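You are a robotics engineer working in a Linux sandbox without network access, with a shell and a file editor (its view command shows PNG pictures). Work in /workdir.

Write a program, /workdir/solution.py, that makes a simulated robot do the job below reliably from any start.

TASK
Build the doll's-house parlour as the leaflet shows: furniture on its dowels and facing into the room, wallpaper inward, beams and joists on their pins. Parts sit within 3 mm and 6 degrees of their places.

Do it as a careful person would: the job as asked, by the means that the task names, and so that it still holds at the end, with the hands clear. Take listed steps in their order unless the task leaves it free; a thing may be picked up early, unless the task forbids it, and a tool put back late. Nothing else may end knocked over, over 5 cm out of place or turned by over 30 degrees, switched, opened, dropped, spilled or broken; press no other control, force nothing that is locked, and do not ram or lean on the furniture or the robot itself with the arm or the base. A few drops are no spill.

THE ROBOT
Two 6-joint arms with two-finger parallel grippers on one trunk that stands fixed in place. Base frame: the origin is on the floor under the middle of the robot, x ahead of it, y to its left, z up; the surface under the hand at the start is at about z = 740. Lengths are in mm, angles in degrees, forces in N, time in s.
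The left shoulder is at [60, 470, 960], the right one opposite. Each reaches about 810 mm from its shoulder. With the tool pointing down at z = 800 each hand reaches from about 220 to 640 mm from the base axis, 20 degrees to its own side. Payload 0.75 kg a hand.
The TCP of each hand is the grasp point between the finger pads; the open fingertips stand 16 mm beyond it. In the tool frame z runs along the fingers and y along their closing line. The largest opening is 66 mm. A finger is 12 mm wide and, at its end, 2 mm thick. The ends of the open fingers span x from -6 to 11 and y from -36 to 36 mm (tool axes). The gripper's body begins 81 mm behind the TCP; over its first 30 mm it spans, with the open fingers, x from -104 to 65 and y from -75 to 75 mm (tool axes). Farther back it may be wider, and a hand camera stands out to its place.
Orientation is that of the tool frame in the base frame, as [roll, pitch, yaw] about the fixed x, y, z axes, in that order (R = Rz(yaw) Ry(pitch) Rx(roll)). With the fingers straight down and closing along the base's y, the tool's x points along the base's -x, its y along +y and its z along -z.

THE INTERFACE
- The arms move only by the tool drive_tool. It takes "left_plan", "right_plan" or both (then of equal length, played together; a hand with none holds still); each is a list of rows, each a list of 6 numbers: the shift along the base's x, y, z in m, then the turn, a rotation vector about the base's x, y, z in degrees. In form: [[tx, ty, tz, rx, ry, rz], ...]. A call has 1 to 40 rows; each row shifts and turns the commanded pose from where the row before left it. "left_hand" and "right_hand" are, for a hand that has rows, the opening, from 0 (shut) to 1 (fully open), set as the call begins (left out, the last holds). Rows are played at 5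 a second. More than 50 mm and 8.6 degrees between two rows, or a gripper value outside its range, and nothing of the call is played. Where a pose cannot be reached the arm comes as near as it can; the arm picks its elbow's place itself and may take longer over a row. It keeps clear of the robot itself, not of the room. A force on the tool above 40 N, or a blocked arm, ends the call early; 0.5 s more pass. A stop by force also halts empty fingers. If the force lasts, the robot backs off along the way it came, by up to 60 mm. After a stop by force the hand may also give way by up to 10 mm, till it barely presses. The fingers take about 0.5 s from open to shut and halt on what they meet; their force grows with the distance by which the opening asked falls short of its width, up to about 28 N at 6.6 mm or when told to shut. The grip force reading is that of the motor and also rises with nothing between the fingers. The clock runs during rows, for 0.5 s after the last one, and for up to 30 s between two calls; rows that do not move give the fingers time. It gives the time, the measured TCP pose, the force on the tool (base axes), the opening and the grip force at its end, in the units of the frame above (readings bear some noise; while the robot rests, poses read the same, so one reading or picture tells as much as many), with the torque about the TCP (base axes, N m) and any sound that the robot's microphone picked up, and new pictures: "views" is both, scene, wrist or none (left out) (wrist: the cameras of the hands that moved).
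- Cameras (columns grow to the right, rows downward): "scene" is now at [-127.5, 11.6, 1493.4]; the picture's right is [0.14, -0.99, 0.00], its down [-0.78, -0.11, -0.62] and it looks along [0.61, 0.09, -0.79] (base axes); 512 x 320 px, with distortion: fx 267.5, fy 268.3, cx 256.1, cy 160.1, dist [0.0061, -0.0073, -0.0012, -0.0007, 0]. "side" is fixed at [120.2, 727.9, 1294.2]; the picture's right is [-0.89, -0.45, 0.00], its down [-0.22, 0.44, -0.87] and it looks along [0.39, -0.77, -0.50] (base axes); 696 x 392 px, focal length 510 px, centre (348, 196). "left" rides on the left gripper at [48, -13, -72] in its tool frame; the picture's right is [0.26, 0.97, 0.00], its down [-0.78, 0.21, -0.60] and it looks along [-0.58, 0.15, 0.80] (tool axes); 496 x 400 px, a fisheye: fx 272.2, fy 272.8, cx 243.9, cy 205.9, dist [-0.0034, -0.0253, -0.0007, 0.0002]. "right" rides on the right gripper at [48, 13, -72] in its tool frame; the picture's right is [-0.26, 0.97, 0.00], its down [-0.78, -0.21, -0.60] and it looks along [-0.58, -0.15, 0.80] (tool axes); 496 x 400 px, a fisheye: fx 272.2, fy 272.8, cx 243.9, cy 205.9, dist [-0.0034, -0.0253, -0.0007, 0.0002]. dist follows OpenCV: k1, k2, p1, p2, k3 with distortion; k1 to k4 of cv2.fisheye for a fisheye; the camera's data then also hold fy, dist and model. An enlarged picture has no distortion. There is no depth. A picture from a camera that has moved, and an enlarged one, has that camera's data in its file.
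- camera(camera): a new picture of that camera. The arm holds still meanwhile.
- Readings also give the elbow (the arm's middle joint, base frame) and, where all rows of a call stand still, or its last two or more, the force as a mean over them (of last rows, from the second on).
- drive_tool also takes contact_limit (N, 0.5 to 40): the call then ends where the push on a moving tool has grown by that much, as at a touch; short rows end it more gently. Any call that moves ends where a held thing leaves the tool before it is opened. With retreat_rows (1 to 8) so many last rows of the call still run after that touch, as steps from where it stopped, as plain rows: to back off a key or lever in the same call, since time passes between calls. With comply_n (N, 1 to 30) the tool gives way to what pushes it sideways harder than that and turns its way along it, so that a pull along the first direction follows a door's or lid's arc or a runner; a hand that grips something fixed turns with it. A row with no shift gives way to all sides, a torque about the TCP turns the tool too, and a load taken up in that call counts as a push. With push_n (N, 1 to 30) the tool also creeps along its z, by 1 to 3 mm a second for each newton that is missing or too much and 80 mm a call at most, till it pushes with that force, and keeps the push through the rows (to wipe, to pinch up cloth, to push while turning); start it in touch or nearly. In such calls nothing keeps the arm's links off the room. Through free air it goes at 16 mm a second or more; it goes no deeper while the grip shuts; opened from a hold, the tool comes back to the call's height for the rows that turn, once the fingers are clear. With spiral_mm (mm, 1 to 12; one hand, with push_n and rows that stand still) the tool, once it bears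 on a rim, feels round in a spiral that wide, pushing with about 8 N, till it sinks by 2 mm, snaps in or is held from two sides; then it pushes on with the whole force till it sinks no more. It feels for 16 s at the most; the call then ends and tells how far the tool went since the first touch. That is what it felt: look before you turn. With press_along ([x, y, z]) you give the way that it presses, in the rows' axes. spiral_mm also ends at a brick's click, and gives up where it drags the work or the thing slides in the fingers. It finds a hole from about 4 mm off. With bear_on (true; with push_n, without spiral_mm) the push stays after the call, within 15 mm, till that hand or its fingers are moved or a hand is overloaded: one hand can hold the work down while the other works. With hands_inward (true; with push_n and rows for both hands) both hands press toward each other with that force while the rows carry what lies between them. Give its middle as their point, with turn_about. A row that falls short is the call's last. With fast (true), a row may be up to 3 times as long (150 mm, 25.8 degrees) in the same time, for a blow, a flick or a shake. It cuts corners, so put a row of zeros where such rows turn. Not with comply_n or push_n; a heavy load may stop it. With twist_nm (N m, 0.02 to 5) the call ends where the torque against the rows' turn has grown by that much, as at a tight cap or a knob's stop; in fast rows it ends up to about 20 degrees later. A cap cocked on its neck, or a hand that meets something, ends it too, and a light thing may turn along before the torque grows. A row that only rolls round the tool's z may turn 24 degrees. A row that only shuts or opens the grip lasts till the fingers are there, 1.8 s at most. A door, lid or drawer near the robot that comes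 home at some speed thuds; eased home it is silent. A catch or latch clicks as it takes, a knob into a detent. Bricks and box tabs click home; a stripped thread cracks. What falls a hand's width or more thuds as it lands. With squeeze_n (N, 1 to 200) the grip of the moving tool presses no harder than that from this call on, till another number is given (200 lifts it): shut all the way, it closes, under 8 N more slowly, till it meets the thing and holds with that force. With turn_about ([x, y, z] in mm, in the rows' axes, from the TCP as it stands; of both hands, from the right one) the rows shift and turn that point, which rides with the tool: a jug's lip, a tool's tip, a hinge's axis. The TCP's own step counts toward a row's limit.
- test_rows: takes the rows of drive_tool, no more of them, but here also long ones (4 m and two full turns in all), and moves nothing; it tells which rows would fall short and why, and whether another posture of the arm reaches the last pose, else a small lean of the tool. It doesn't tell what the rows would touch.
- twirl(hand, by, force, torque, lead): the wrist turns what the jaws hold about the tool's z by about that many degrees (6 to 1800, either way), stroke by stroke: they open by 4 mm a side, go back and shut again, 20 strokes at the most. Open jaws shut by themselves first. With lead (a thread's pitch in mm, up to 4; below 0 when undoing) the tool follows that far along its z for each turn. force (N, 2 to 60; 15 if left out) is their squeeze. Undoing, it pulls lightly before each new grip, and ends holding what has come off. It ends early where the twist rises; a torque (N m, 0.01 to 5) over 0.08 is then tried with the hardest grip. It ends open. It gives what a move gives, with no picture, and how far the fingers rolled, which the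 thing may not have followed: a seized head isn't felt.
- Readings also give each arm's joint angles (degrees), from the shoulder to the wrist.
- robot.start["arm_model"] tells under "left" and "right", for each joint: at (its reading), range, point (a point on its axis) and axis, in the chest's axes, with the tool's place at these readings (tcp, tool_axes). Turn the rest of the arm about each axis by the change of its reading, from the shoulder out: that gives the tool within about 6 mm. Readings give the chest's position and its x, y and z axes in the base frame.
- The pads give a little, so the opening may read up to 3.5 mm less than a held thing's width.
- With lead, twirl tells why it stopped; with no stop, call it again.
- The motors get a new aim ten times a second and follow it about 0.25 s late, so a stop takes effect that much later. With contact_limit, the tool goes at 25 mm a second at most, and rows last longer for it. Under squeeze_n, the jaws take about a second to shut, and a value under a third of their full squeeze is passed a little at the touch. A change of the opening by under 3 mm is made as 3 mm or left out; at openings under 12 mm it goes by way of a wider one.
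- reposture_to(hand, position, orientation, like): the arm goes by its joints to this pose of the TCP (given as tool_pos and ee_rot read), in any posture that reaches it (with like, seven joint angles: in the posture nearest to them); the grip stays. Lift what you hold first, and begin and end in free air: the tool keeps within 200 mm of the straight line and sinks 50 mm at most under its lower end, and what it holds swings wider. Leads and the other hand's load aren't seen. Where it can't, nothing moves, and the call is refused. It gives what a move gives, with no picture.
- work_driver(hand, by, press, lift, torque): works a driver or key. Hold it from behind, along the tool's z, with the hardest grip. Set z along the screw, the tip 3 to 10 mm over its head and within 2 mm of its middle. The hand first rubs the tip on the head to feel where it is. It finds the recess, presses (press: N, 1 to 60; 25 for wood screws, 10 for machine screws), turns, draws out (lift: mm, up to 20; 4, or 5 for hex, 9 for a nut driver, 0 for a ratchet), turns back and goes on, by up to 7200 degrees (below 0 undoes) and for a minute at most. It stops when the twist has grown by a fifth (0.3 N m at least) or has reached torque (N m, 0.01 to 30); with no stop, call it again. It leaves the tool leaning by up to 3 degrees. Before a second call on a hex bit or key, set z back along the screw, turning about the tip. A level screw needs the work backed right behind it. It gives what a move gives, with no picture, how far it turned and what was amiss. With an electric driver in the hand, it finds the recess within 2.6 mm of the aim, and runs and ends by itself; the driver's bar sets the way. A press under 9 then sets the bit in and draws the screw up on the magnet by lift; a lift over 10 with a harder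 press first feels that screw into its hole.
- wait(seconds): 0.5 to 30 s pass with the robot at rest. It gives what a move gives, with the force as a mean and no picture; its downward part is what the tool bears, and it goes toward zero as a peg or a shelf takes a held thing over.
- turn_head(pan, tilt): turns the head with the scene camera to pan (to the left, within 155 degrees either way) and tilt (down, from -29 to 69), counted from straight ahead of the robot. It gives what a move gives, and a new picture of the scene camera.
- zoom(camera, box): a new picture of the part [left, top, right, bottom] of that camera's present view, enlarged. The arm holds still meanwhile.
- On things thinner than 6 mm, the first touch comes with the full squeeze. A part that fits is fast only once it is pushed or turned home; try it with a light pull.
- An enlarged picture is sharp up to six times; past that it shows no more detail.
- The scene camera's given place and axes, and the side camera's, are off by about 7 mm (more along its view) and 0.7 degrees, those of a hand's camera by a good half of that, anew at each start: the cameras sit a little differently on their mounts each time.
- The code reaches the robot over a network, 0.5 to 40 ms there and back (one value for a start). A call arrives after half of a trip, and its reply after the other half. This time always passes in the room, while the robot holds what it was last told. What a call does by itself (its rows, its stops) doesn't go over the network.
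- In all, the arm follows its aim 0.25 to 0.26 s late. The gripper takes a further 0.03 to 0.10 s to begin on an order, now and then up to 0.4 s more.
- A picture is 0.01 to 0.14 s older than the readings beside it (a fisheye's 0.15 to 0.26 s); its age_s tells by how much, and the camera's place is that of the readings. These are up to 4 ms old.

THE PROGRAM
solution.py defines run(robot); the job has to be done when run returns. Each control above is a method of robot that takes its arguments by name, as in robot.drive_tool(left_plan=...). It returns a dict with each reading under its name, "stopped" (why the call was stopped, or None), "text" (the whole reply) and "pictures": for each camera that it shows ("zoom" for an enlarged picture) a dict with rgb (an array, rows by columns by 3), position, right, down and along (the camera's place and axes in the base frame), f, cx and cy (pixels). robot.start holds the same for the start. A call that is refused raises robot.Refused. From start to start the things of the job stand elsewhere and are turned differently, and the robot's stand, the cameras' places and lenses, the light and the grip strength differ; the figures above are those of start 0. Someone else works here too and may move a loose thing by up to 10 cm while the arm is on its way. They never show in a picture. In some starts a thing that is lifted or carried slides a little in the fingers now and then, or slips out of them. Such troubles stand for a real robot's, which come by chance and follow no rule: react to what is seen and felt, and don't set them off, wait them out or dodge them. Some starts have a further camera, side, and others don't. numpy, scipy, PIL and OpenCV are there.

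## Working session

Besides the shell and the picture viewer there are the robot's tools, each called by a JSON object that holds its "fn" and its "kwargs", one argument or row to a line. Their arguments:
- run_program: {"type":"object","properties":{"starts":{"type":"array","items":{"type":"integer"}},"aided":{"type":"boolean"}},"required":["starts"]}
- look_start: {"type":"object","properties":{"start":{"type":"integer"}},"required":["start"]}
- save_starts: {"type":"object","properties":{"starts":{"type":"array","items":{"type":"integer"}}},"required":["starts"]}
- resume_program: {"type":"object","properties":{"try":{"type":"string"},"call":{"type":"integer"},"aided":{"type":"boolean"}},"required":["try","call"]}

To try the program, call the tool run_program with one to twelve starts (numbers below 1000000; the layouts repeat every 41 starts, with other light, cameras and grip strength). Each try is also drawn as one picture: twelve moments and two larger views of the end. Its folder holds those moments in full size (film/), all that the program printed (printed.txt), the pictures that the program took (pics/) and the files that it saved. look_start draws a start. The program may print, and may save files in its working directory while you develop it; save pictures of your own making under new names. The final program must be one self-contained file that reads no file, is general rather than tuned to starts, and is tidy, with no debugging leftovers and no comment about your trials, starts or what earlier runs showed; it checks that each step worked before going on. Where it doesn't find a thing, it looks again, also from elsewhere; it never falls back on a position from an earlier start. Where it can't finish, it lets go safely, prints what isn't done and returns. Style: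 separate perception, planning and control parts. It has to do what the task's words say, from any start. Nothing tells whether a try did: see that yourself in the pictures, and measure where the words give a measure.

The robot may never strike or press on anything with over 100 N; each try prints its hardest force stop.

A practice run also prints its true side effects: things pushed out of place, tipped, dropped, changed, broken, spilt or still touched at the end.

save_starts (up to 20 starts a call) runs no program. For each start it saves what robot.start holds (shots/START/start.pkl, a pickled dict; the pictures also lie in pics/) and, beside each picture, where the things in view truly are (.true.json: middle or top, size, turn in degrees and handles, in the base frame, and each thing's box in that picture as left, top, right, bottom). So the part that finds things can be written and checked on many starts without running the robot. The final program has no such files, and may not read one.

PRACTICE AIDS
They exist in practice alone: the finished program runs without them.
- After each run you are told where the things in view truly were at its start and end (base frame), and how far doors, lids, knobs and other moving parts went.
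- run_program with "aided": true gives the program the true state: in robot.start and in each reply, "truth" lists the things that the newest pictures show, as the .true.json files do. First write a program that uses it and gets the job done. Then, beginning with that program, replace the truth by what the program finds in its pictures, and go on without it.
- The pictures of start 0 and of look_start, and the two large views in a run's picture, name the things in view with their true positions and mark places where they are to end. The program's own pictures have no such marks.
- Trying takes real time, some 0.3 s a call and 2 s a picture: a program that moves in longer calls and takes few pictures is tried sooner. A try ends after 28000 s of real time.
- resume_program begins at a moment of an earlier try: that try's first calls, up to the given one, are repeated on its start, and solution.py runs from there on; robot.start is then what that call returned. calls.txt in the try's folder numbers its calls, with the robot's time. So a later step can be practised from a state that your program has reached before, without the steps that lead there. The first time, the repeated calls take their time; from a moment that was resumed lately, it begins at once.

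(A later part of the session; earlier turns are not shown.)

```bash
cd /workdir; cat src/31_grasps.py; sed -n 1,180p src/33_plans.py
```

```text
# ======================================================================================
# Planning: where the parts go, and how they can be held
# ======================================================================================

class Place:
    """Where a part of some kind belongs.

    Entry is how far above its seat it begins to engage, early how far above the seat it may
    be let go (being guided by then), and supports are the places of the parts that take it.
    """

    def __init__(self, kind, at, entry, early=0, supports=()):
        self.kind, self.pose, self.entry, self.early, self.supports = kind, at, entry, early, supports
        self.part = None

    def takes(self, part):
        """Count a part as set here, if it lies closely enough."""
        turns = self.pose @ SYMMETRIES[self.kind]
        angle = min(np.linalg.norm(gap(at, part.pose)[3:]) for at in turns) if self.kind != "table" else lean_of(part.pose)
        if np.linalg.norm(part.middle - apply(self.pose, part.shape.middle)) < 2.6 and angle < 4.5:
            self.part, part.place = part, self
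        return self.part is part


def leaflet_steps():
    """The places, grouped in the steps of the leaflet."""
    def on_dowels(kind, x, y, yaw):
        return Place(kind, upright(x, y, FLOOR_TOP, yaw), 6.5)

    def spanning(kind, a, b, z, yaw, entry, early):
        x, y = (a.pose[:2, 3] + b.pose[:2, 3]) / 2
        return Place(kind, upright(x, y, z, yaw), entry, early, (a, b))

    posts = back_left, back_right, front_left, front_right = [
        Place("post", upright(x, y, FLOOR_TOP, -90), 11) for x, y in SOCKETS]
    eaves = FLOOR_TOP + POST_HEIGHT
    beams = [spanning("beam", back_left, back_right, eaves, -90, 11, 5),
             spanning("beam", front_left, front_right, eaves, -90, 11, 5)]
    return [[on_dowels("fireplace", 52, 0, -90), on_dowels("dresser", 52, 61, -90), on_dowels("clock", 53, -63, -90)],
            [on_dowels("table", -18, 32, -90), on_dowels("armchair", -14, -42, -125)],
            posts,
            [spanning("long wall", back_left, back_right, FLOOR_TOP, -90, POST_HEIGHT, 40)],
            [spanning("window wall", back_left, front_left, FLOOR_TOP, 0, POST_HEIGHT, 40),
             spanning("door wall", back_right, front_right, FLOOR_TOP, 180, POST_HEIGHT, 40)],
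            beams,
            [Place("joist", upright(0, y, eaves + BEAM_HEIGHT, 0), 9.4, 3, beams) for y in (36, -36)]]


PAD = np.array([3.0, 0, 6.5])
PAD_POINTS = np.array([(x, 0, z) for x in np.linspace(-1, 8, 7) for z in np.linspace(-0.5, 13.5, 10)])


class Pinch:
    """A block of a part, in some frame, on whose two faces across one axis the pads can bear."""

    def __init__(self, axis, xs, ys, zs, frame=None, cost=0.0):
        self.axis, self.spans, self.cost = axis, np.sort([xs, ys, zs], axis=1), cost
        self.frame = np.eye(4) if frame is None else frame
        self.width, self.tiny = np.ptp(self.spans[axis]), np.ptp(self.spans, axis=1).max() < 10

    def weakness(self, tools):
        """For tool poses in the part's frame: a cost for how little of the pads bears, infinite if it is too little."""
        tools, margin = inverse(self.frame) @ tools, 0.3 + 3 * np.eye(3)[self.axis]
        pads = PAD_POINTS @ tools[:, :3, :3].transpose(0, 2, 1) + tools[:, None, :3, 3]
        bears = ((pads > self.spans[:, 0] - margin) & (pads < self.spans[:, 1] + margin)).all(2)
        count = bears.sum(1) + 1e-9
        spread = np.linalg.norm(PAD_POINTS - (bears @ PAD_POINTS / count[:, None])[:, None], axis=2)
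        strength = (spread * bears).sum(1) / count
        good = (count > 7.5) & (strength > 1.5) if self.tiny else (count > 13) & (strength > 2.3)
        return np.where(good & (np.abs(tools[:, self.axis, 1]) > 0.97),
                        self.cost + 0.8 * (5 - strength) + 1.5 * (1 - count / len(PAD_POINTS)), np.inf)


def by_faces(xs, ys, zs, axes=(0, 1)):
    return [Pinch(axis, xs, ys, zs) for axis in axes]


def by_corners(xs, ys, zs):
    """Pinches on two opposite upright edges of a block."""
    angle, half = np.degrees(np.arctan2(np.ptp(ys), np.ptp(xs))), np.hypot(np.ptp(xs), np.ptp(ys)) / 2
    return [Pinch(0, both(half), both(2.5), zs, upright(np.mean(xs), np.mean(ys), 0, yaw), 2.5) for yaw in both(angle)]


def by_pin(x, radius, zs):
    return [Pinch(0, both(radius), both(radius), zs, upright(x, 0, 0, yaw), 3.0) for yaw in range(-45, 46, 15)]


def wall_pinches(half, clear):
    return [Pinch(1, both(half), both(2), (90, 107.6))] + [Pinch(1, (clear * s, half * s), both(2), (0, 107.6)) for s in (-1, 1)]


PINCHES = {
    "clock": [p for block in ((both(9.9), both(6.8), (64.4, 84.9)), (both(7.4), (-5.2, 6.2), (22, 64.4)))
              for p in by_faces(*block) + by_corners(*block)],
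    "fireplace": by_faces(both(26), (-4.9, 8.9), (8.2, 48.2), [0]) + by_corners(both(26), (-4.9, 8.9), (8.2, 48.2))
                 + by_faces(both(28), both(8.95), (48.2, 51.8))
                 + [Pinch(1, (16 * s, 26 * s), (-4.9, 8.9), (8.2, 48.2)) for s in (-1, 1)]
                 + [p for xs in ((-26, -16), (16, 26)) for p in by_corners(xs, (-4.9, 8.9), (8.2, 38.2))],
    "dresser": [Pinch(0, both(23), (-1.8, 8.9), (36, 79)), Pinch(1, both(23), (-1.8, 8.9), (36, 76)),
                Pinch(1, both(23), (-4.85, 8.9), (76.2, 78.9))] + by_faces(both(23), both(8.9), (0, 36))
               + by_corners(both(23), (-1.8, 8.9), (36, 76)) + by_corners(both(23), both(8.9), (0, 36)),
    "armchair": [Pinch(0, both(16.8), both(15), (0, 27)), Pinch(0, both(16.8), (9.7, 15.3), (20, 43)),
                 Pinch(1, both(16), (9.2, 15.8), (28, 43))],
    "table": [Pinch(0, both(21), both(3), (26, 33)), Pinch(0, both(13.65), both(3), (0, 7.9)),
              Pinch(2, (8, 20), both(8), (26, 33))],
    "post": [Pinch(0, both(8.75), both(8.75), (0, POST_HEIGHT))],
    "long wall": wall_pinches(94.3, 64), "door wall": wall_pinches(59.2, 29), "window wall": wall_pinches(59.2, 29),
    "beam": by_faces((0, 108.8), both(9), (0, BEAM_HEIGHT), (1, 2)) + by_pin(36, 2.35, (BEAM_HEIGHT, BEAM_HEIGHT + 8.8)),
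    "joist": by_faces((0, 74), both(6.5), (0, 8.7), (1, 2))}


def weakness_of(kind, tools, width):
    """A cost for each of some grasps of one width, which allows for the part sliding down a little."""
    def least(poses):
        return np.min([pinch.weakness(turned @ poses) for pinch in PINCHES[kind] if abs(pinch.width - width) < 4.5
                       for turned in (SYMMETRIES[kind] if len(tools) == 1 else [np.eye(4)])], 0).clip(max=9)

    return 0.7 * least(tools) + 0.2 * least(pose(5 * Z) @ tools) + 0.1 * least(pose(10 * Z) @ tools)


class Grasps:
    """The ways to hold a kind of part: tool poses in its frame, their widths and a cost for weakness.

    Grasps of one family differ only by a symmetry of the part.
    """

    def __init__(self, kind):
        self.kind, self.own = kind, Obstacles([(SHAPES[kind].blocks, np.eye(4))])
        poses, width, cost = (np.concatenate(c) for c in zip(*map(self._on_block, PINCHES[kind])))
        copies = len(SYMMETRIES[kind])
        self.poses = (SYMMETRIES[kind][:, None] @ poses).reshape(-1, 4, 4)
        self.width, self.cost, self.families = np.tile(width, copies), np.tile(cost, copies), len(poses)

    def _on_block(self, pinch):
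        axis, width, tiny = pinch.axis, pinch.width, pinch.tiny
        closing, across = np.eye(3)[axis], np.eye(3)[axis - 1]
        offsets = np.arange(-7.5, 8, 1.25) if tiny else np.array([-7.5, -3.5, 0, 3.5, 7.5])
        steps = [[span.mean()] if k == axis else span.mean() + offsets if np.ptp(span) <= 13 else
                 np.linspace(*span + (3, -3), int(np.clip(np.ptp(span) / 7, 1, 8)) * 2 - 1) for k, span in enumerate(pinch.spans)]
        turns = [np.c_[np.cross(y, z), y, z] for y in (closing, -closing)
                 for z in [turn(angle * closing) @ across for angle in range(0, 360, 10)]]
        poses = pinch.frame @ np.array([pose(spot - R @ PAD, R) for spot in itertools.product(*steps) for R in turns])
        poses = poses[np.isfinite(pinch.weakness(poses))]
        fingers = hand_pieces(1, width + (3.5 if tiny else 1))[:4]
        palm = np.vstack([hand_pieces(side, 0)[4:] for side in (-1, 1)])
        free = self.own.clearance(palm, poses, 10) > 8
        for nudge in ((1.5, 0, 1.5), (-1.5, 0, 0), (0, 0, -12)):
            free[free] = self.own.clearance(fingers, poses[free] @ pose(np.array(nudge) * (0.6 if tiny else 1)), 1) > 0.2
        return poses[free], np.full(free.sum(), width), weakness_of(self.kind, poses[free], width)


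GRASPS = Book(Grasps)


# ======================================================================================
# Planning: which hand holds a part how, and where the hands meet and look from
# ======================================================================================

PLAY, STAND_OFF, LIFT, HOVER = 14.0, 34.0, 28.0, 5.0
SKEWS = [angle * way for angle in (6, 11, 15, 19, 23) for way in (1, -1)]


def strain(side, q, bend, leeway=0.0):
    """A cost for postures near the arm's limits, infinite beyond them."""
    room = np.minimum(q - bend - JOINT_LOW, JOINT_HIGH - q + bend)
    room[..., 2] = np.minimum(q[..., 2] - JOINT_LOW[2], room[..., 2] - 8)
    cost = (np.maximum(1 - room / (10, 9, 26, 20, 18, 20), 0) ** 2 * (4, 4, 5, 4, 4, 4)).sum(-1)
    return np.where((room + leeway > (2, 0.8, 1.5, 4, 3, 4)).all(-1), cost, np.inf)


def crowding(clearance, least=2.2, leeway=0.0):
    return np.where(clearance + leeway > least, 5 * np.maximum(1 - (clearance - least) / 8, 0) ** 2, np.inf)


def varied(poses, cost, count, apart=9.0):
    """Indices of cheap poses that differ from each other."""
    marks = np.c_[poses[:, :3, 3], 28 * poses[:, :3, 2], 10 * poses[:, :3, 0]]
    cost, chosen = cost.copy(), []
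    while len(chosen) < count and np.isfinite(cost.min()):
        chosen.append(cost.argmin())
        distance = np.linalg.norm(marks - marks[chosen[-1]], axis=1)
        cost += np.where(distance < apart, np.inf, 0.5 * np.exp(-distance / 18))
    return np.array(chosen, int)


def skewing(angle):
    """The turn of the tool by which the pads meet a thin part askew."""
    return motion(np.r_[0, 0, 0, angle * X], PAD)


def leaning(angle):
    """The turn of a wall about its foot."""
    return pose(rotation=turn(angle * X))


def taking(tools):
    """The stations, as (tool poses, play of the fingers), of picking a part up."""
    return ([(tools @ pose(-back * Z), PLAY) for back in (0, 14, STAND_OFF)]
            + [(pose(14 * Z) @ tools, 0), (pose(LIFT * Z) @ tools @ pose(-4 * Z), 0)])


def leaving(tools, early, top):
    """The stations of lowering a part from top to early above its seat, and letting it go."""
    return ([(pose((early + up) * Z) @ tools @ pose(-back * Z), 7) for up, back in ((0, 0), (1, 14), (3, 28))]
            + [(pose(rise * Z) @ tools, 0) for rise in ((early + top) / 2, top)])


class Hold:
    """One hand's grasp on a part: the tool's pose in the part's frame, and its skew as the fingers shut."""

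    def __init__(self, hand, grasp, width, weakness, skew=0.0):
        self.hand, self.grasp, self.width, self.weakness, self.skew = hand, grasp, width, weakness, skew

    @property
    def opening(self):
        return min(self.width + PLAY, FULL_OPENING)


class Landing:
    """How a held part is set: its final pose and how early it is let go.

    A wall at the edge of reach enters its slots leaning, and is then held askew.
    """

    def __init__(self, cost, seat, entry, early, skew, lean):
        self.cost, self.seat, self.entry, self.early, self.skew, self.lean = cost, seat, entry, early, skew, lean

    def height_of(self, part):
        return part.pose[2, 3] - self.seat[2, 3]

    def at(self, height):
        """The part's pose on its way in, some way short of its seat."""
        mouth = self.seat[:3, 3] + (self.entry - 1.5) * Z
        return motion(np.r_[0, 0, 0, self.lean * self.seat[:3, 0]], mouth) @ shifted(self.seat, height * Z)


class Plan:
    """The holds that take a part to a place, and its poses where they change."""

    def __init__(self, cost, place, holds, meetings=()):
        self.cost, self.place, self.holds, self.meetings = cost, place, holds, meetings


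class Planner:
    def __init__(self, world):
        self.world, self.failures = world, {hand: [] for hand in world.hands}

    def _wariness(self, hand, tools):
        """A cost for tool poses like those at which a hand has failed before."""
        return sum(5 * np.exp(-np.linalg.norm((tools - failed)[:, :3] * (0, 40, 60, 1), axis=(1, 2)) / 25)
                   for failed in self.failures[hand])

    def obstacles(self, ignore=(), arm=None):
        """The fixtures, the parts but for some, and maybe an arm."""
        things = FIXTURES + [p for p in self.world.parts if p not in ignore]
        groups = [(thing.shape.blocks, thing.pose) for thing in things] + SURROUNDINGS
        groups.append((TRUNK, inverse(self.world.reckoning.kit)))
        if arm:
            links = self.world.links(arm)
            groups += [(hand_blocks(arm.side, arm.opening), links[5]), (FOREARM, links[2]), (UPPER_LINK, links[1])]
        return Obstacles(groups)

    def space(self, hand, obstacles=None, opening=None):
        """The room for a hand, by default as things stand now."""
        world, load = self.world, self.world.load(hand)
        bend, shift = world.reckoning.errors(hand.side, hand.q)
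        carried = apply(load.grip, load.shape.blocks) if load and obstacles is None else None
        return Space(hand.side, shifted(world.reckoning.kit, -shift), bend,
                     obstacles or self.obstacles([load], world.other(hand)),
                     hand.opening if opening is None else opening, carried)

    def _rate(self, hand, obstacles, widths, stations):
        """The cost of each of some ways for a hand, given their stations."""
        space, cost, postures = self.space(hand, obstacles), np.zeros(len(widths)), []
        leeway = 1.3 if self.world.load(hand) and len(widths) < 25 else 0.0
        for tools, _ in stations:
            alive, q = np.isfinite(cost), np.zeros((len(widths), 6))
            q[alive] = space.joints(tools[alive])
            postures.append(q)
            cost[alive] = np.maximum(cost[alive], strain(hand.side, q[alive], space.bend, leeway))
            cost[np.abs(q - postures[0]).max(1) > 70] = np.inf
        clear = np.full(len(widths), 10.0)
        for width, (q, (_, play)) in itertools.product(np.unique(widths), zip(postures, stations)):
            chosen = np.flatnonzero((widths == width) & np.isfinite(cost) & (clear > 2 - leeway))
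            if len(chosen):
                space.pieces = hand_pieces(hand.side, min(width + play, FULL_OPENING))
                clear[chosen] = np.minimum(clear[chosen], space.clearance(q[chosen], 10))
        return cost + crowding(clear, leeway=leeway)

    @staticmethod
    def _cheapest(count, variants, rate):
        """For each of some grasps, the least cost among some (extra cost, variant), and that variant."""
        cost, best = np.full(count, np.inf), np.zeros((count,) + np.shape(variants[0][1]))
        for extra, variant in variants:
            chosen = np.flatnonzero(cost > extra + 1)
            rated = rate(chosen, variant) + extra
            better = chosen[rated < cost[chosen]]
            cost[chosen], best[better] = np.minimum(cost[chosen], rated), variant
        return cost, best

    def _askew(self, hand, obstacles, part, at, grasps, widths, skew, stations):
        cost = self._rate(hand, obstacles, widths, stations(at @ grasps @ skewing(skew)))
        alive = np.flatnonzero(np.isfinite(cost) & (skew != 0))
        if len(alive):
            pieces = hand_pieces(hand.side, widths[0] + PLAY)
            cost[alive[GRASPS[part.name].own.clearance(pieces, grasps[alive] @ skewing(skew), 4) < 3]] = np.inf
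        return cost

    def picking(self, hand, part, awkward):
        """The cost of each grasp for picking a part up where it is, and its skew."""
        grasps, obstacles = GRASPS[part.name], self.obstacles([part])
        variants = [(0, 0)] + [(2 + abs(skew) / 5, skew) for skew in SKEWS if awkward and part.name in WALLS]
        cost, skews = self._cheapest(len(grasps.poses), variants, lambda k, skew: self._askew(
            hand, obstacles, part, part.pose, grasps.poses[k], grasps.width[k], skew, taking))
        cost += self._wariness(hand, part.pose @ grasps.poses)
        return cost + 0.6 * grasps.cost + 0.012 * np.linalg.norm(grasps.poses[:, :3, 3] - part.shape.middle, axis=1), skews

    def setting(self, hand, part, place, grasps, widths, awkward):
        """For grasps on a part: the cost of setting it in its place, and its (early, skew, lean)."""
        obstacles, top = self.obstacles([part]), place.entry + HOVER + 3
        earlies = [((early > 0) * (2 + 2 * early / max(place.early, 1)), early)
                   for early in np.unique(place.early * np.array([0, 0.35, 0.65, 1]))]
        cost, how = self._cheapest(len(grasps), [(extra, (early, 0, 0)) for extra, early in earlies], lambda k, way: self._rate(
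            hand, obstacles, widths[k], leaving(place.pose @ grasps[k], way[0], top)))
        if awkward and part.name in WALLS and not np.isfinite(cost).any():
            cost, how = self._cheapest(
                len(grasps), [(extra + abs(skew) / 5, (early, skew, 0)) for extra, early in earlies for skew in SKEWS],
                lambda k, way: self._askew(hand, obstacles, part, place.pose, grasps[k], widths[k], way[1],
                                           lambda tools: leaving(tools, way[0], place.entry - 8)))
            entering, how[:, 2] = self._cheapest(len(grasps), [(abs(lean) / 4, lean) for lean in SKEWS], lambda k, lean: self._rate(
                hand, obstacles, widths[k], [(pose(rise * Z) @ place.pose @ leaning(lean) @ grasps[k], 0) for rise in (top + 5, place.entry - 4)]))
            cost += 3 + entering / 2
```

```bash
cd /workdir; sed -n 181,400p src/33_plans.py; cat src/40_hand.py src/42_moves.py
```

```text
        pads = (grasps @ np.r_[PAD, 1])[:, :3]
        lever = np.linalg.norm(np.cross(pads * (1, 1, 0), Z) * grasps[:, :3, 1], axis=1)
        return cost + 0.035 * lever + 0.008 * np.linalg.norm(pads - part.shape.middle, axis=1), how

    def _finishing(self, hand, part, place, awkward):
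        """The cost of each listed grasp for the last stage, with the part turned whichever way suits."""
        grasps = GRASPS[part.name]
        cost = self.setting(hand, part, place, grasps.poses, grasps.width, awkward)[0].reshape(-1, grasps.families)
        return np.tile(cost.min(0), len(cost)) + grasps.cost

    def landing(self, part, place):
        """How the hand that holds a part can set it in a place; or None."""
        turns = SYMMETRIES[part.name]
        cost, how = self.setting(part.holder, part, place, turns @ inverse(part.grip), np.full(len(turns), part.hold.width), True)
        best = cost.argmin()
        return Landing(cost[best], place.pose @ turns[best], place.entry, *how[best]) if np.isfinite(cost[best]) else None

    def _fitting(self, giver, taker, grasps, widths):
        """The cost, for lack of room between the hands, of each grasp by which the taker may take over."""
        blocks = hand_blocks(giver.hand.side, giver.opening - 4)
        obstacles = Obstacles([(blocks, giver.grasp), (blocks, giver.grasp @ pose(-25 * Z))])
        clear = np.full(len(grasps), 14.0)
        for width, back in itertools.product(np.unique(widths), (0, 20)):
            chosen = np.flatnonzero((widths == width) & (clear > 4))
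            if len(chosen):
                pieces = hand_pieces(taker.side, min(width + PLAY, FULL_OPENING))
                clear[chosen] = np.minimum(clear[chosen], obstacles.clearance(pieces, grasps[chosen] @ pose(-back * Z), 14))
        return crowding(clear, 5) + 1.5 * np.maximum(grasps[:, :3, 2] @ giver.grasp[:3, 2] - 0.1, 0)

    def _chains(self, part, place, picks, ends):
        """Sequences of holds that take a part to its place, cheapest first, as (cost, holds)."""
        grasps, hands = GRASPS[part.name], self.world.hands

        def holds(hand, cost, count, skews=np.zeros(len(grasps.poses))):
            return [(cost[k], Hold(hand, grasps.poses[k], grasps.width[k], grasps.cost[k], skews[k]))
                    for k in varied(grasps.poses, cost, count)]

        if part.holder:
            firsts, landing = [(part.hold.weakness / 2, part.hold)], self.landing(part, place)
            found = [(landing.cost + part.hold.weakness - 1.5, [part.hold])] if landing else []
        else:
            found = [(cost, [hold]) for hand in hands for cost, hold in holds(hand, picks[hand][0] + ends[hand], 3, picks[hand][1])]
            firsts = [entry for hand in hands for entry in holds(hand, picks[hand][0] + 0.4 * grasps.cost, 14, picks[hand][1])]
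        lasts = {hand: varied(grasps.poses, ends[hand], 400 if part.holder else 90, 4 if part.holder else 7) for hand in hands}

        def extend(cost, chain, chosen, rest, count):
            taker = self.world.other(chain[-1].hand)
            total = np.full(len(grasps.poses), np.inf)
            total[chosen] = cost + 3.5 + rest[chosen] + self._fitting(chain[-1], taker, grasps.poses[chosen], grasps.width[chosen])
            return [(c, chain + [hold]) for c, hold in holds(taker, total, count)]

        def close(cost, chain):
            taker = self.world.other(chain[-1].hand)
            return extend(cost, chain, lasts[taker], ends[taker], 3)

        found += [entry for cost, hold in firsts for entry in close(cost, [hold])]
        if min([cost for cost, _ in found], default=np.inf) > 11:
            between = varied(grasps.poses, grasps.cost, 250)
            for cost, hold in sorted(firsts, key=lambda entry: entry[0])[:8]:
                if len(lasts[hold.hand]):
                    found += [entry for link in extend(cost, [hold], between, grasps.cost, 30 if part.holder else 8)
                              for entry in close(*link)]
        return sorted(found, key=lambda entry: entry[0])

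    def meeting(self, part, giver, taker):
        """A pose of the part, low over the mat, at which one hold can pass to the other; or None."""
        turns = Rotation.random(1500, random_state=0).as_matrix()
        spots = np.array(list(itertools.product((-150, -90), (-90, 0, 90), (110, 170, 240))))
        poses = np.tile(np.eye(4), (len(turns) * len(spots), 1, 1))
        poses[:, :3, :3] = np.repeat(turns, len(spots), 0)
        middle = (giver.grasp[:3, 3] + taker.grasp[:3, 3]) / 2
        poses[:, :3, 3] = np.tile(spots, (len(turns), 1)) - poses[:, :3, :3] @ middle
        obstacles = self.obstacles([part])
        cost, postures = np.tile(spots[:, 2] / 70, len(turns)) + 0.7 * (1 - poses[:, 2, 2]), []
        for hold, back in itertools.product((giver, taker), (0, STAND_OFF + 15)):
            space = self.space(hold.hand, obstacles, hold.opening)
            q = space.joints(poses @ hold.grasp @ pose(-back * Z))
            cost += strain(hold.hand.side, q, space.bend) + ((q[:, 3] / 150) ** 2 + (q[:, 5] / 190) ** 2 + ((q[:, 4] - 60) / 70) ** 2) / 2
            cost += self._wariness(hold.hand, poses @ hold.grasp)
            postures.append((space, q))
        best = np.argsort(cost)[:400]
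        best = best[np.isfinite(cost[best])]
        if not len(best):
            return None
        clear = obstacles.clearance(part.shape.blocks, poses[best], 30)
        for space, q in postures:
            clear = np.minimum(clear, space.clearance(q[best], 30))
        cost = cost[best] + crowding(clear / 3, 6)
        return poses[best[cost.argmin()]] if np.isfinite(cost.min()) else None

    def _parkings(self, part):
        """Free poses on the mat, within reach of both hands, in which a part can rest."""
        shape, turns = part.shape, RESTING_TURNS[part.name]
        turns = turns[(turns[:, 2, 2] > 0.9) | (np.arange(len(turns)) % 3 == 0)]
        obstacles = Obstacles([(thing.shape.blocks, thing.pose) for thing in FIXTURES[1:] + self.world.parts if thing is not part])
        poses = []
        for R, side in itertools.product(turns, (-1, 1)):
            spots = np.array([(x, side * y, 0) for y in range(0, 330, 40) for x in (-140, -160, -120)])
            at = np.array([pose(spot - (R @ shape.middle) * (1, 1, 0) - (shape.points @ R[2]).min() * Z, R) for spot in spots])
            free = (obstacles.clearance(shape.blocks, at, 20) > 18) & ((at[:, 0, :3] @ shape.points.T).min(1) + at[:, 0, 3] > MAT_X[0] + 6)
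            poses += list(at[free][[0, 3, 6][:(free.sum() + 2) // 3]][1 if side > 0 else 0:][:2])
        return np.array(poses).reshape(-1, 4, 4)

    def free_spot(self, part):
        """The nearest clear pose on the mat for a held part, turned only about the upright; or None."""
        space, turns = self.space(part.holder), [turn(yaw * Z) @ part.pose[:3, :3] for yaw in range(0, 360, 30)]
        poses = np.array([pose((x, y, 0) - (R @ part.shape.middle) * (1, 1, 0) - (part.shape.points @ R[2]).min() * Z, R)
                          for R in turns for x in (-135, -100, -40, 20) for y in range(-360, 361, 40)])
        q = space.joints(pose(15 * Z) @ poses @ inverse(part.grip))
        cost = strain(space.side, q, space.bend) + np.linalg.norm(q - part.holder.q, axis=1) / 50 + crowding(space.clearance(q), 10)
        return poses[cost.argmin()] if np.isfinite(cost.min()) else None

    def _by_parking(self, part, picks, ends):
        """A plan that sets a part down where it can be taken again by a better grasp; or None."""
        grasps, obstacles, poses = GRASPS[part.name], self.obstacles([part]), self._parkings(part)

        def legs(hand, tools, widths, cost, stations):
            rated = self._rate(hand, obstacles, np.tile(widths, len(poses)), stations((poses[:, None] @ tools).reshape(-1, 4, 4)))
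            return rated.reshape(len(poses), -1) + cost

        onward, options = 30 + 6.0 * (poses[:, 2, 2] < 0.9) + np.abs(poses[:, 1, 3]) / 30, []
        for hand in self.world.hands:
            k = varied(grasps.poses, ends[hand], 50, 7)
            if len(k) and len(poses):
                onward = np.minimum(onward, legs(hand, grasps.poses[k], grasps.width[k], ends[hand][k] + 0.6 * grasps.cost[k], taking).min(1))
        for hand in [part.holder] if part.holder else self.world.hands:
            if part.holder:
                k, tools, widths, cost = [0], part.hold.grasp[None], np.array([part.hold.width]), 0
            else:
                k = varied(grasps.poses, picks[hand][0] + 0.6 * grasps.cost, 40, 7)
                tools, widths, cost = grasps.poses[k], grasps.width[k], (picks[hand][0] + 0.6 * grasps.cost)[k]
            if len(tools) and len(poses):
                total = legs(hand, tools, widths, cost, lambda at: leaving(at, 0, HOVER + 3)) + onward[:, None] + 5 + 4 * (poses[:, 2, 2, None] < 0.9)
                spot, best = np.unravel_index(total.argmin(), total.shape)
                options.append(Plan(total.min(), Place(part.name, poses[spot], 0), [Hold(hand, tools[best], widths[best], grasps.cost[k[best]])]))
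        return min((plan for plan in options if np.isfinite(plan.cost)), key=lambda plan: plan.cost, default=None)

    def plan(self, part, place):
        """The cheapest workable plan that brings a part to its place, or nearer to that; or None."""
        best, any_end = None, False
        if part.holder:
            part.hold.grasp = inverse(part.grip)
            part.hold.weakness = weakness_of(part.name, part.hold.grasp[None], part.hold.width)[0]
        for awkward in (False, True) if part.name in WALLS else (False,):
            picks = {hand: self.picking(hand, part, awkward) for hand in self.world.hands if not part.holder}
            ends = {hand: self._finishing(hand, part, place, awkward and not any_end) for hand in self.world.hands}
            any_end = any(np.isfinite(cost).any() for cost in ends.values())
            for cost, holds in self._chains(part, place, picks, ends)[:12]:
                meetings = [self.meeting(part, a, b) for a, b in zip(holds, holds[1:])]
                if all(at is not None for at in meetings):
                    best = Plan(cost, place, holds, meetings)
                    break
            if best and best.cost < 14:
                return best
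        parked = None if part.name in WALLS or not any_end else self._by_parking(part, picks, ends)
        return min(filter(None, (best, parked)), key=lambda plan: plan.cost, default=None)

    def vantages(self, hand, focus, keep_clear):
        """Some (cost, tool pose) from which a hand's camera looks at a point, clear of the other hand's poses."""
        camera, gaze = np.array([48, -13 * hand.side, -72]), turn((-7 * hand.side, -15, 0))
        poses = []
        for heading, dip, roll in itertools.product(range(0, 360, 20), (18, 32, 46, 62), (0, -50, 50, -100, 100)):
            R = turn(heading * Z) @ turn((dip - 90) * Y) @ np.diag([-1.0, 1, -1]) @ turn(roll * Z)
            poses += [pose(focus - distance * R[:, 2] - R @ gaze.T @ camera, R @ gaze.T) for distance in (155, 200, 260)]
        poses, other = np.array(poses), self.world.other(hand)
        space = self.space(hand)
        q = space.joints(poses)
        cost = strain(hand.side, q, space.bend) + np.linalg.norm(q - hand.q, axis=1) / 150
        cost[q[:, 2] < 25] = np.inf
        chosen = np.flatnonzero(np.isfinite(cost))
        if len(chosen):
            blocks = hand_blocks(other.side, other.opening + PLAY)
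            ahead = Obstacles([(blocks, tool) for tool in keep_clear]).clearance(space.pieces, poses[chosen], 40)
            cost[chosen] += crowding(np.minimum(space.clearance(q[chosen]), ahead - 8) / 3, 6)
        return [(cost[k], poses[k]) for k in varied(poses, cost, 22, 40)]


# ======================================================================================
# Control: one arm
# ======================================================================================

class Trouble(Exception):
    """A step did not go as planned."""


class Hand:
    """Drives one arm, making up for its joints' sag and friction."""

    SOFTNESS = np.array([1, 1, 1, 2.5, 1.5, 1.5])

    def __init__(self, link, name):
        self.link, self.name, self.side = link, name, SIDES[name]
        self.command = None
        self.slack = np.zeros((6, 2))
        self.slack_doubt = np.tile(np.diag([0.15, 0.07]) ** 2, (6, 1, 1))
        self.read(link.robot.start)

    def read(self, reply):
        """Take the joint angles, refined by the finer reading of the tool's pose."""
        q = np.delete(np.array(reply[self.name + "_joint angles"], float), 2)
        self.read_tool = pose(reply[self.name + "_tool_pos"], Rotation.from_euler(
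            "xyz", reply[self.name + "_ee_rot"], degrees=True).as_matrix())
        weight = np.array([12, 12, 12, 20, 20, 20])
        J = joint_motions(self.side, q, self.read_tool[:3, 3]) * weight[:, None]
        miss = gap(forward(self.side, q), self.read_tool) * weight
        self.q = q + np.linalg.solve(J.T @ J + 20 ** 2 * np.eye(6), J.T @ miss)
        self.opening = float(reply[self.name + "_opening"])
        self.force = np.array(reply[self.name + "_contact_force"], float)

    def _lead(self, q, heading):
        """How far the command has to lie beyond each joint to keep it moving that way (0: to rest)."""
        levers = gravity_levers(self.side, q)
        sag = levers @ (1.0, 0.55, 0.2) + levers[:, 2] * (0, 0, 0, 0.3, 0.1, 0)
        friction = np.array([0.34, 0.05 + 0.57 * abs(sag[1]), 0.33, 0.13, 0.13, 0.28])
        return -sag + heading * (friction + self.slack[:, 1])

    def _pressing(self, q):
        """The change of the command, for each mm of depth, by which a blocked tool presses straight down."""
        levers = joint_motions(self.side, q, forward(self.side, q)[:3, 3])[2]
        return -self.SOFTNESS * levers / (self.SOFTNESS @ levers ** 2)

    def _learn(self, miss, heading, travel):
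        """Update the estimates of the command and of the friction by how far a move fell short."""
        self.slack_doubt[:, 0, 0] += (0.002 * min(travel, 60)) ** 2 + 0.02 ** 2
        self.slack_doubt[:, 1, 1] += (0.0006 * min(travel, 60)) ** 2
        h = np.c_[np.ones(6), heading] * np.abs(heading)[:, None]
        ph = np.einsum("jab,jb->ja", self.slack_doubt, h)
        gain = ph / ((ph * h).sum(1) + 0.08 ** 2)[:, None]
        self.slack_doubt -= gain[:, :, None] * ph[:, None]
        self.slack[:, 1] = np.clip(self.slack[:, 1] + gain[:, 1] * miss, -0.12, 0.3)
        self.command = forward(self.side, backward(self.side, self.command) - gain[:, 0] * miss)

    def _lose_track(self):
        self.command = forward(self.side, self.q + self._lead(self.q, 0))
        self.slack_doubt[:, 0, 0] += 0.5 ** 2

    def _rows_to(self, goal):
        """Rows that take the command to a pose, in the steps of 0.1 mm and 0.01 degrees that the robot takes."""
        step, rows = gap(self.command, goal), []
        for left in range(int(max(np.linalg.norm(step[:3]) / 49, np.linalg.norm(step[3:]) / 8.5)) + 1, 0, -1):
            step = gap(self.command, goal) / left
            shift, angle = step[:3].round(1), step[3:].round(2)
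            self.command = pose(self.command[:3, 3] + shift, turn(angle) @ self.command[:3, :3])
            rows.append([*(shift / 1000).round(4).tolist(), *angle.tolist()])
        return rows

    def swing_to(self, q):
        """Go by the joints, through free air, to a known command."""
        goal = forward(self.side, q + self._lead(q, 0))
        self.link.call("reposture_to", hand=self.name, position=goal[:3, 3].tolist(), like=np.insert(q, 2, 0).tolist(),
                       orientation=Rotation.from_matrix(goal[:3, :3]).as_euler("xyz", degrees=True).tolist())
        self.command = goal

    def follow(self, postures, free=True, press=0.0, settle=2, opening=None, look=False, **options):
        """Play postures (as readings), one a row, bearing down by the depths in press.

        Free says that nothing is expected to touch.
        """
        if self.command is None:
            self._lose_track()
        postures = np.reshape(postures, (-1, 6))
        commands, heading, anchor, start = [], np.zeros(6), self.q.copy(), self.q.copy()
        for index, q in enumerate(postures):
            ahead = postures[min(index + 2, len(postures) - 1)] - anchor
            heading = np.where(np.abs(ahead) > (0.02, 0.04, 0.04, 0.05, 0.05, 0.1), np.sign(ahead), heading)
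            heading = np.where(np.abs(q - anchor) > 0.1, np.sign(q - anchor), heading)
            anchor = np.where(heading * (q - anchor) > 0, q, anchor)
            commands.append(q + self._lead(q, heading))
        if commands:
            commands += [commands[-1]] * settle + [postures[-1] + self._lead(postures[-1], 0)]
        if np.any(press):
            free, depths = False, np.pad(press + np.zeros(len(postures)), (0, settle + 1), "edge")
            commands = commands + np.outer(depths, self._pressing(postures[-1]))
        rows = [row for c in commands for row in self._rows_to(forward(self.side, c))] or [[0.0] * 6] * settle
        if opening is not None:
            options[self.name + "_hand"] = float(np.clip(opening / FULL_OPENING, 0, 1))
        for chunk in np.array_split(np.arange(len(rows)), (len(rows) + 39) // 40):
            views = "wrist" if look and chunk[-1] == len(rows) - 1 else "none"
            reply = self.link.call("drive_tool", views=views, **{self.name + "_plan": [rows[k] for k in chunk]}, **options)
            if reply["stopped"]:
                self._lose_track()
                raise Trouble(f"the {self.name} arm stopped: {reply['stopped']}")
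            if "out of reach" in reply["text"]:
                free, miss = False, gap(self.read_tool, forward(self.side, postures[-1] if len(postures) else self.q))
                self._lose_track()
                if np.linalg.norm(miss) > 8:
                    raise Trouble(f"the {self.name} arm fell short")
        if free and len(postures):
            self._learn((postures[-1] - self.q) * (np.abs(self.q - start) > 0.04), heading, np.linalg.norm(self.q - start))
        return reply


class Link:
    """The robot, and the latest of its readings."""

    def __init__(self, robot):
        self.robot, self.listeners = robot, []

    def call(self, control, **arguments):
        try:
            reply = getattr(self.robot, control)(**arguments)
        except self.robot.Refused as refusal:
            raise Trouble(f"{control} was refused: {refusal}") from None
        if "left_tool_pos" in reply:
            for listener in self.listeners:
                listener(reply)
        return reply


# ======================================================================================
# Control: moves in the kit frame
# ======================================================================================

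def rest_pose(side):
    """Where a hand waits, in the base frame: out to its side, pointing down."""
    return pose((330, 480 * side, 1040), np.diag([-1.0, 1, -1]))


class Mover:
    def __init__(self, world, planner, eyes):
        self.world, self.planner, self.eyes = world, planner, eyes

    def _readings(self, hand, tools):
        return [self.world.reckoning.readings(hand.side, tool) for tool in tools]

    def _route(self, hand, tool, opening=None):
        """Tool poses, one a row, that lead round all obstacles, and their clearances; or None."""
        space = self.planner.space(hand, opening=max(hand.opening, opening or 0))
        goal = space.joints(tool)
        if not space.reaches(goal, -1) or space.clearance(goal)[0] < 0.5:
            return None
        found = space.route(space.joints(self.world.tool(hand)), goal)
        if found is None:
            return None
        way, clear = found
        rows = np.r_[0, np.cumsum(np.maximum(space.strides(way) / pace_for(clear[1:]), np.abs(np.diff(way, axis=0)).max(1) / 9))]
        marks = np.linspace(0, rows[-1], int(rows[-1]) + 2)[1:]
        return space.tools(np.array([np.interp(marks, rows, joint) for joint in way.T]).T), np.interp(marks, rows, clear)

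    def travel(self, hand, tool, opening=None, look=False, check=None):
        """Take a hand to a pose. The other hand makes way if it has to.

        Before narrows, and before the end if there is a check to make of the view, it stops to look.
        """
        route, other = self._route(hand, tool, opening), self.world.other(hand)
        if route is None and not self.world.load(other) and not self.resting(other):
            self.rest(other)
            route = self._route(hand, tool, opening)
        if route is None:
            raise Trouble(f"no clear way for the {hand.name} hand")
        way, clear = route
        roomy = np.flatnonzero((clear > 17) & (np.linalg.norm(way[:, :3, 3] - tool[:3, 3], axis=1) > (45 if check else 0)))
        if len(roomy) > 3 and (check or clear[roomy[-1]:].min() < 12) and hand in self.eyes.mounts:
            view = self.eyes.from_hand(hand, hand.follow(self._readings(hand, way[:roomy[-1] + 1]), opening=opening, look=True))
            way = way[roomy[-1] + 1:]
            if check:
                check(view)
        return hand.follow(self._readings(hand, way), opening=opening, look=look)

    def resting(self, hand):
        return np.linalg.norm(gap(hand.read_tool, rest_pose(hand.side))) < 30

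    def rest(self, hand):
        if not self.resting(hand):
            route = self._route(hand, inverse(self.world.reckoning.kit) @ rest_pose(hand.side))
            if route is None:
                raise Trouble(f"no clear way back for the {hand.name} hand")
            hand.follow(self._readings(hand, route[0]))

    def glide(self, hand, *tools, step=5, press=0.0, **options):
        """Go straight from pose to pose, by step mm a row, and then bear down by press mm."""
        way = [self.world.tool(hand)]
        for tool in tools:
            start, count = way[-1], int(np.linalg.norm(gap(way[-1], tool) * (1, 1, 1, 2, 2, 2)) / step) + 1
            way += [blend(start, tool, (k + 1) / count) for k in range(count)]
        depths = np.arange(press, 0, -2.5)[::-1]
        return hand.follow(self._readings(hand, way[1:] + way[-1:] * len(depths)),
                           press=np.pad(depths, (len(way) - 1, 0)), **options)

    def carry(self, part, *poses, **options):
        """Glide so that a held part goes through some poses."""
        return self.glide(part.holder, *[at @ inverse(part.grip) for at in poses], **options)

    def circle(self, part, at, radii):
        """Lead a held part twice round a pose, in a level spiral between two radii, and bear down meanwhile."""
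        offsets = [radius * turn(45 * k * Z)[0] for k, radius in enumerate(np.linspace(*radii, 16))] + [0 * Z]
        tool = at @ inverse(part.grip)
        part.holder.follow(self._readings(part.holder, [shifted(tool, offset) for offset in offsets]), press=5)

    @staticmethod
    def open_to(hand, opening, look=False, **options):
        return hand.follow([], opening=opening, settle=4, look=look, **options)

    @staticmethod
    def relax(hand):
        """Take the spring out of an arm that bears on something."""
        hand.follow([hand.q], free=False, settle=0)
```

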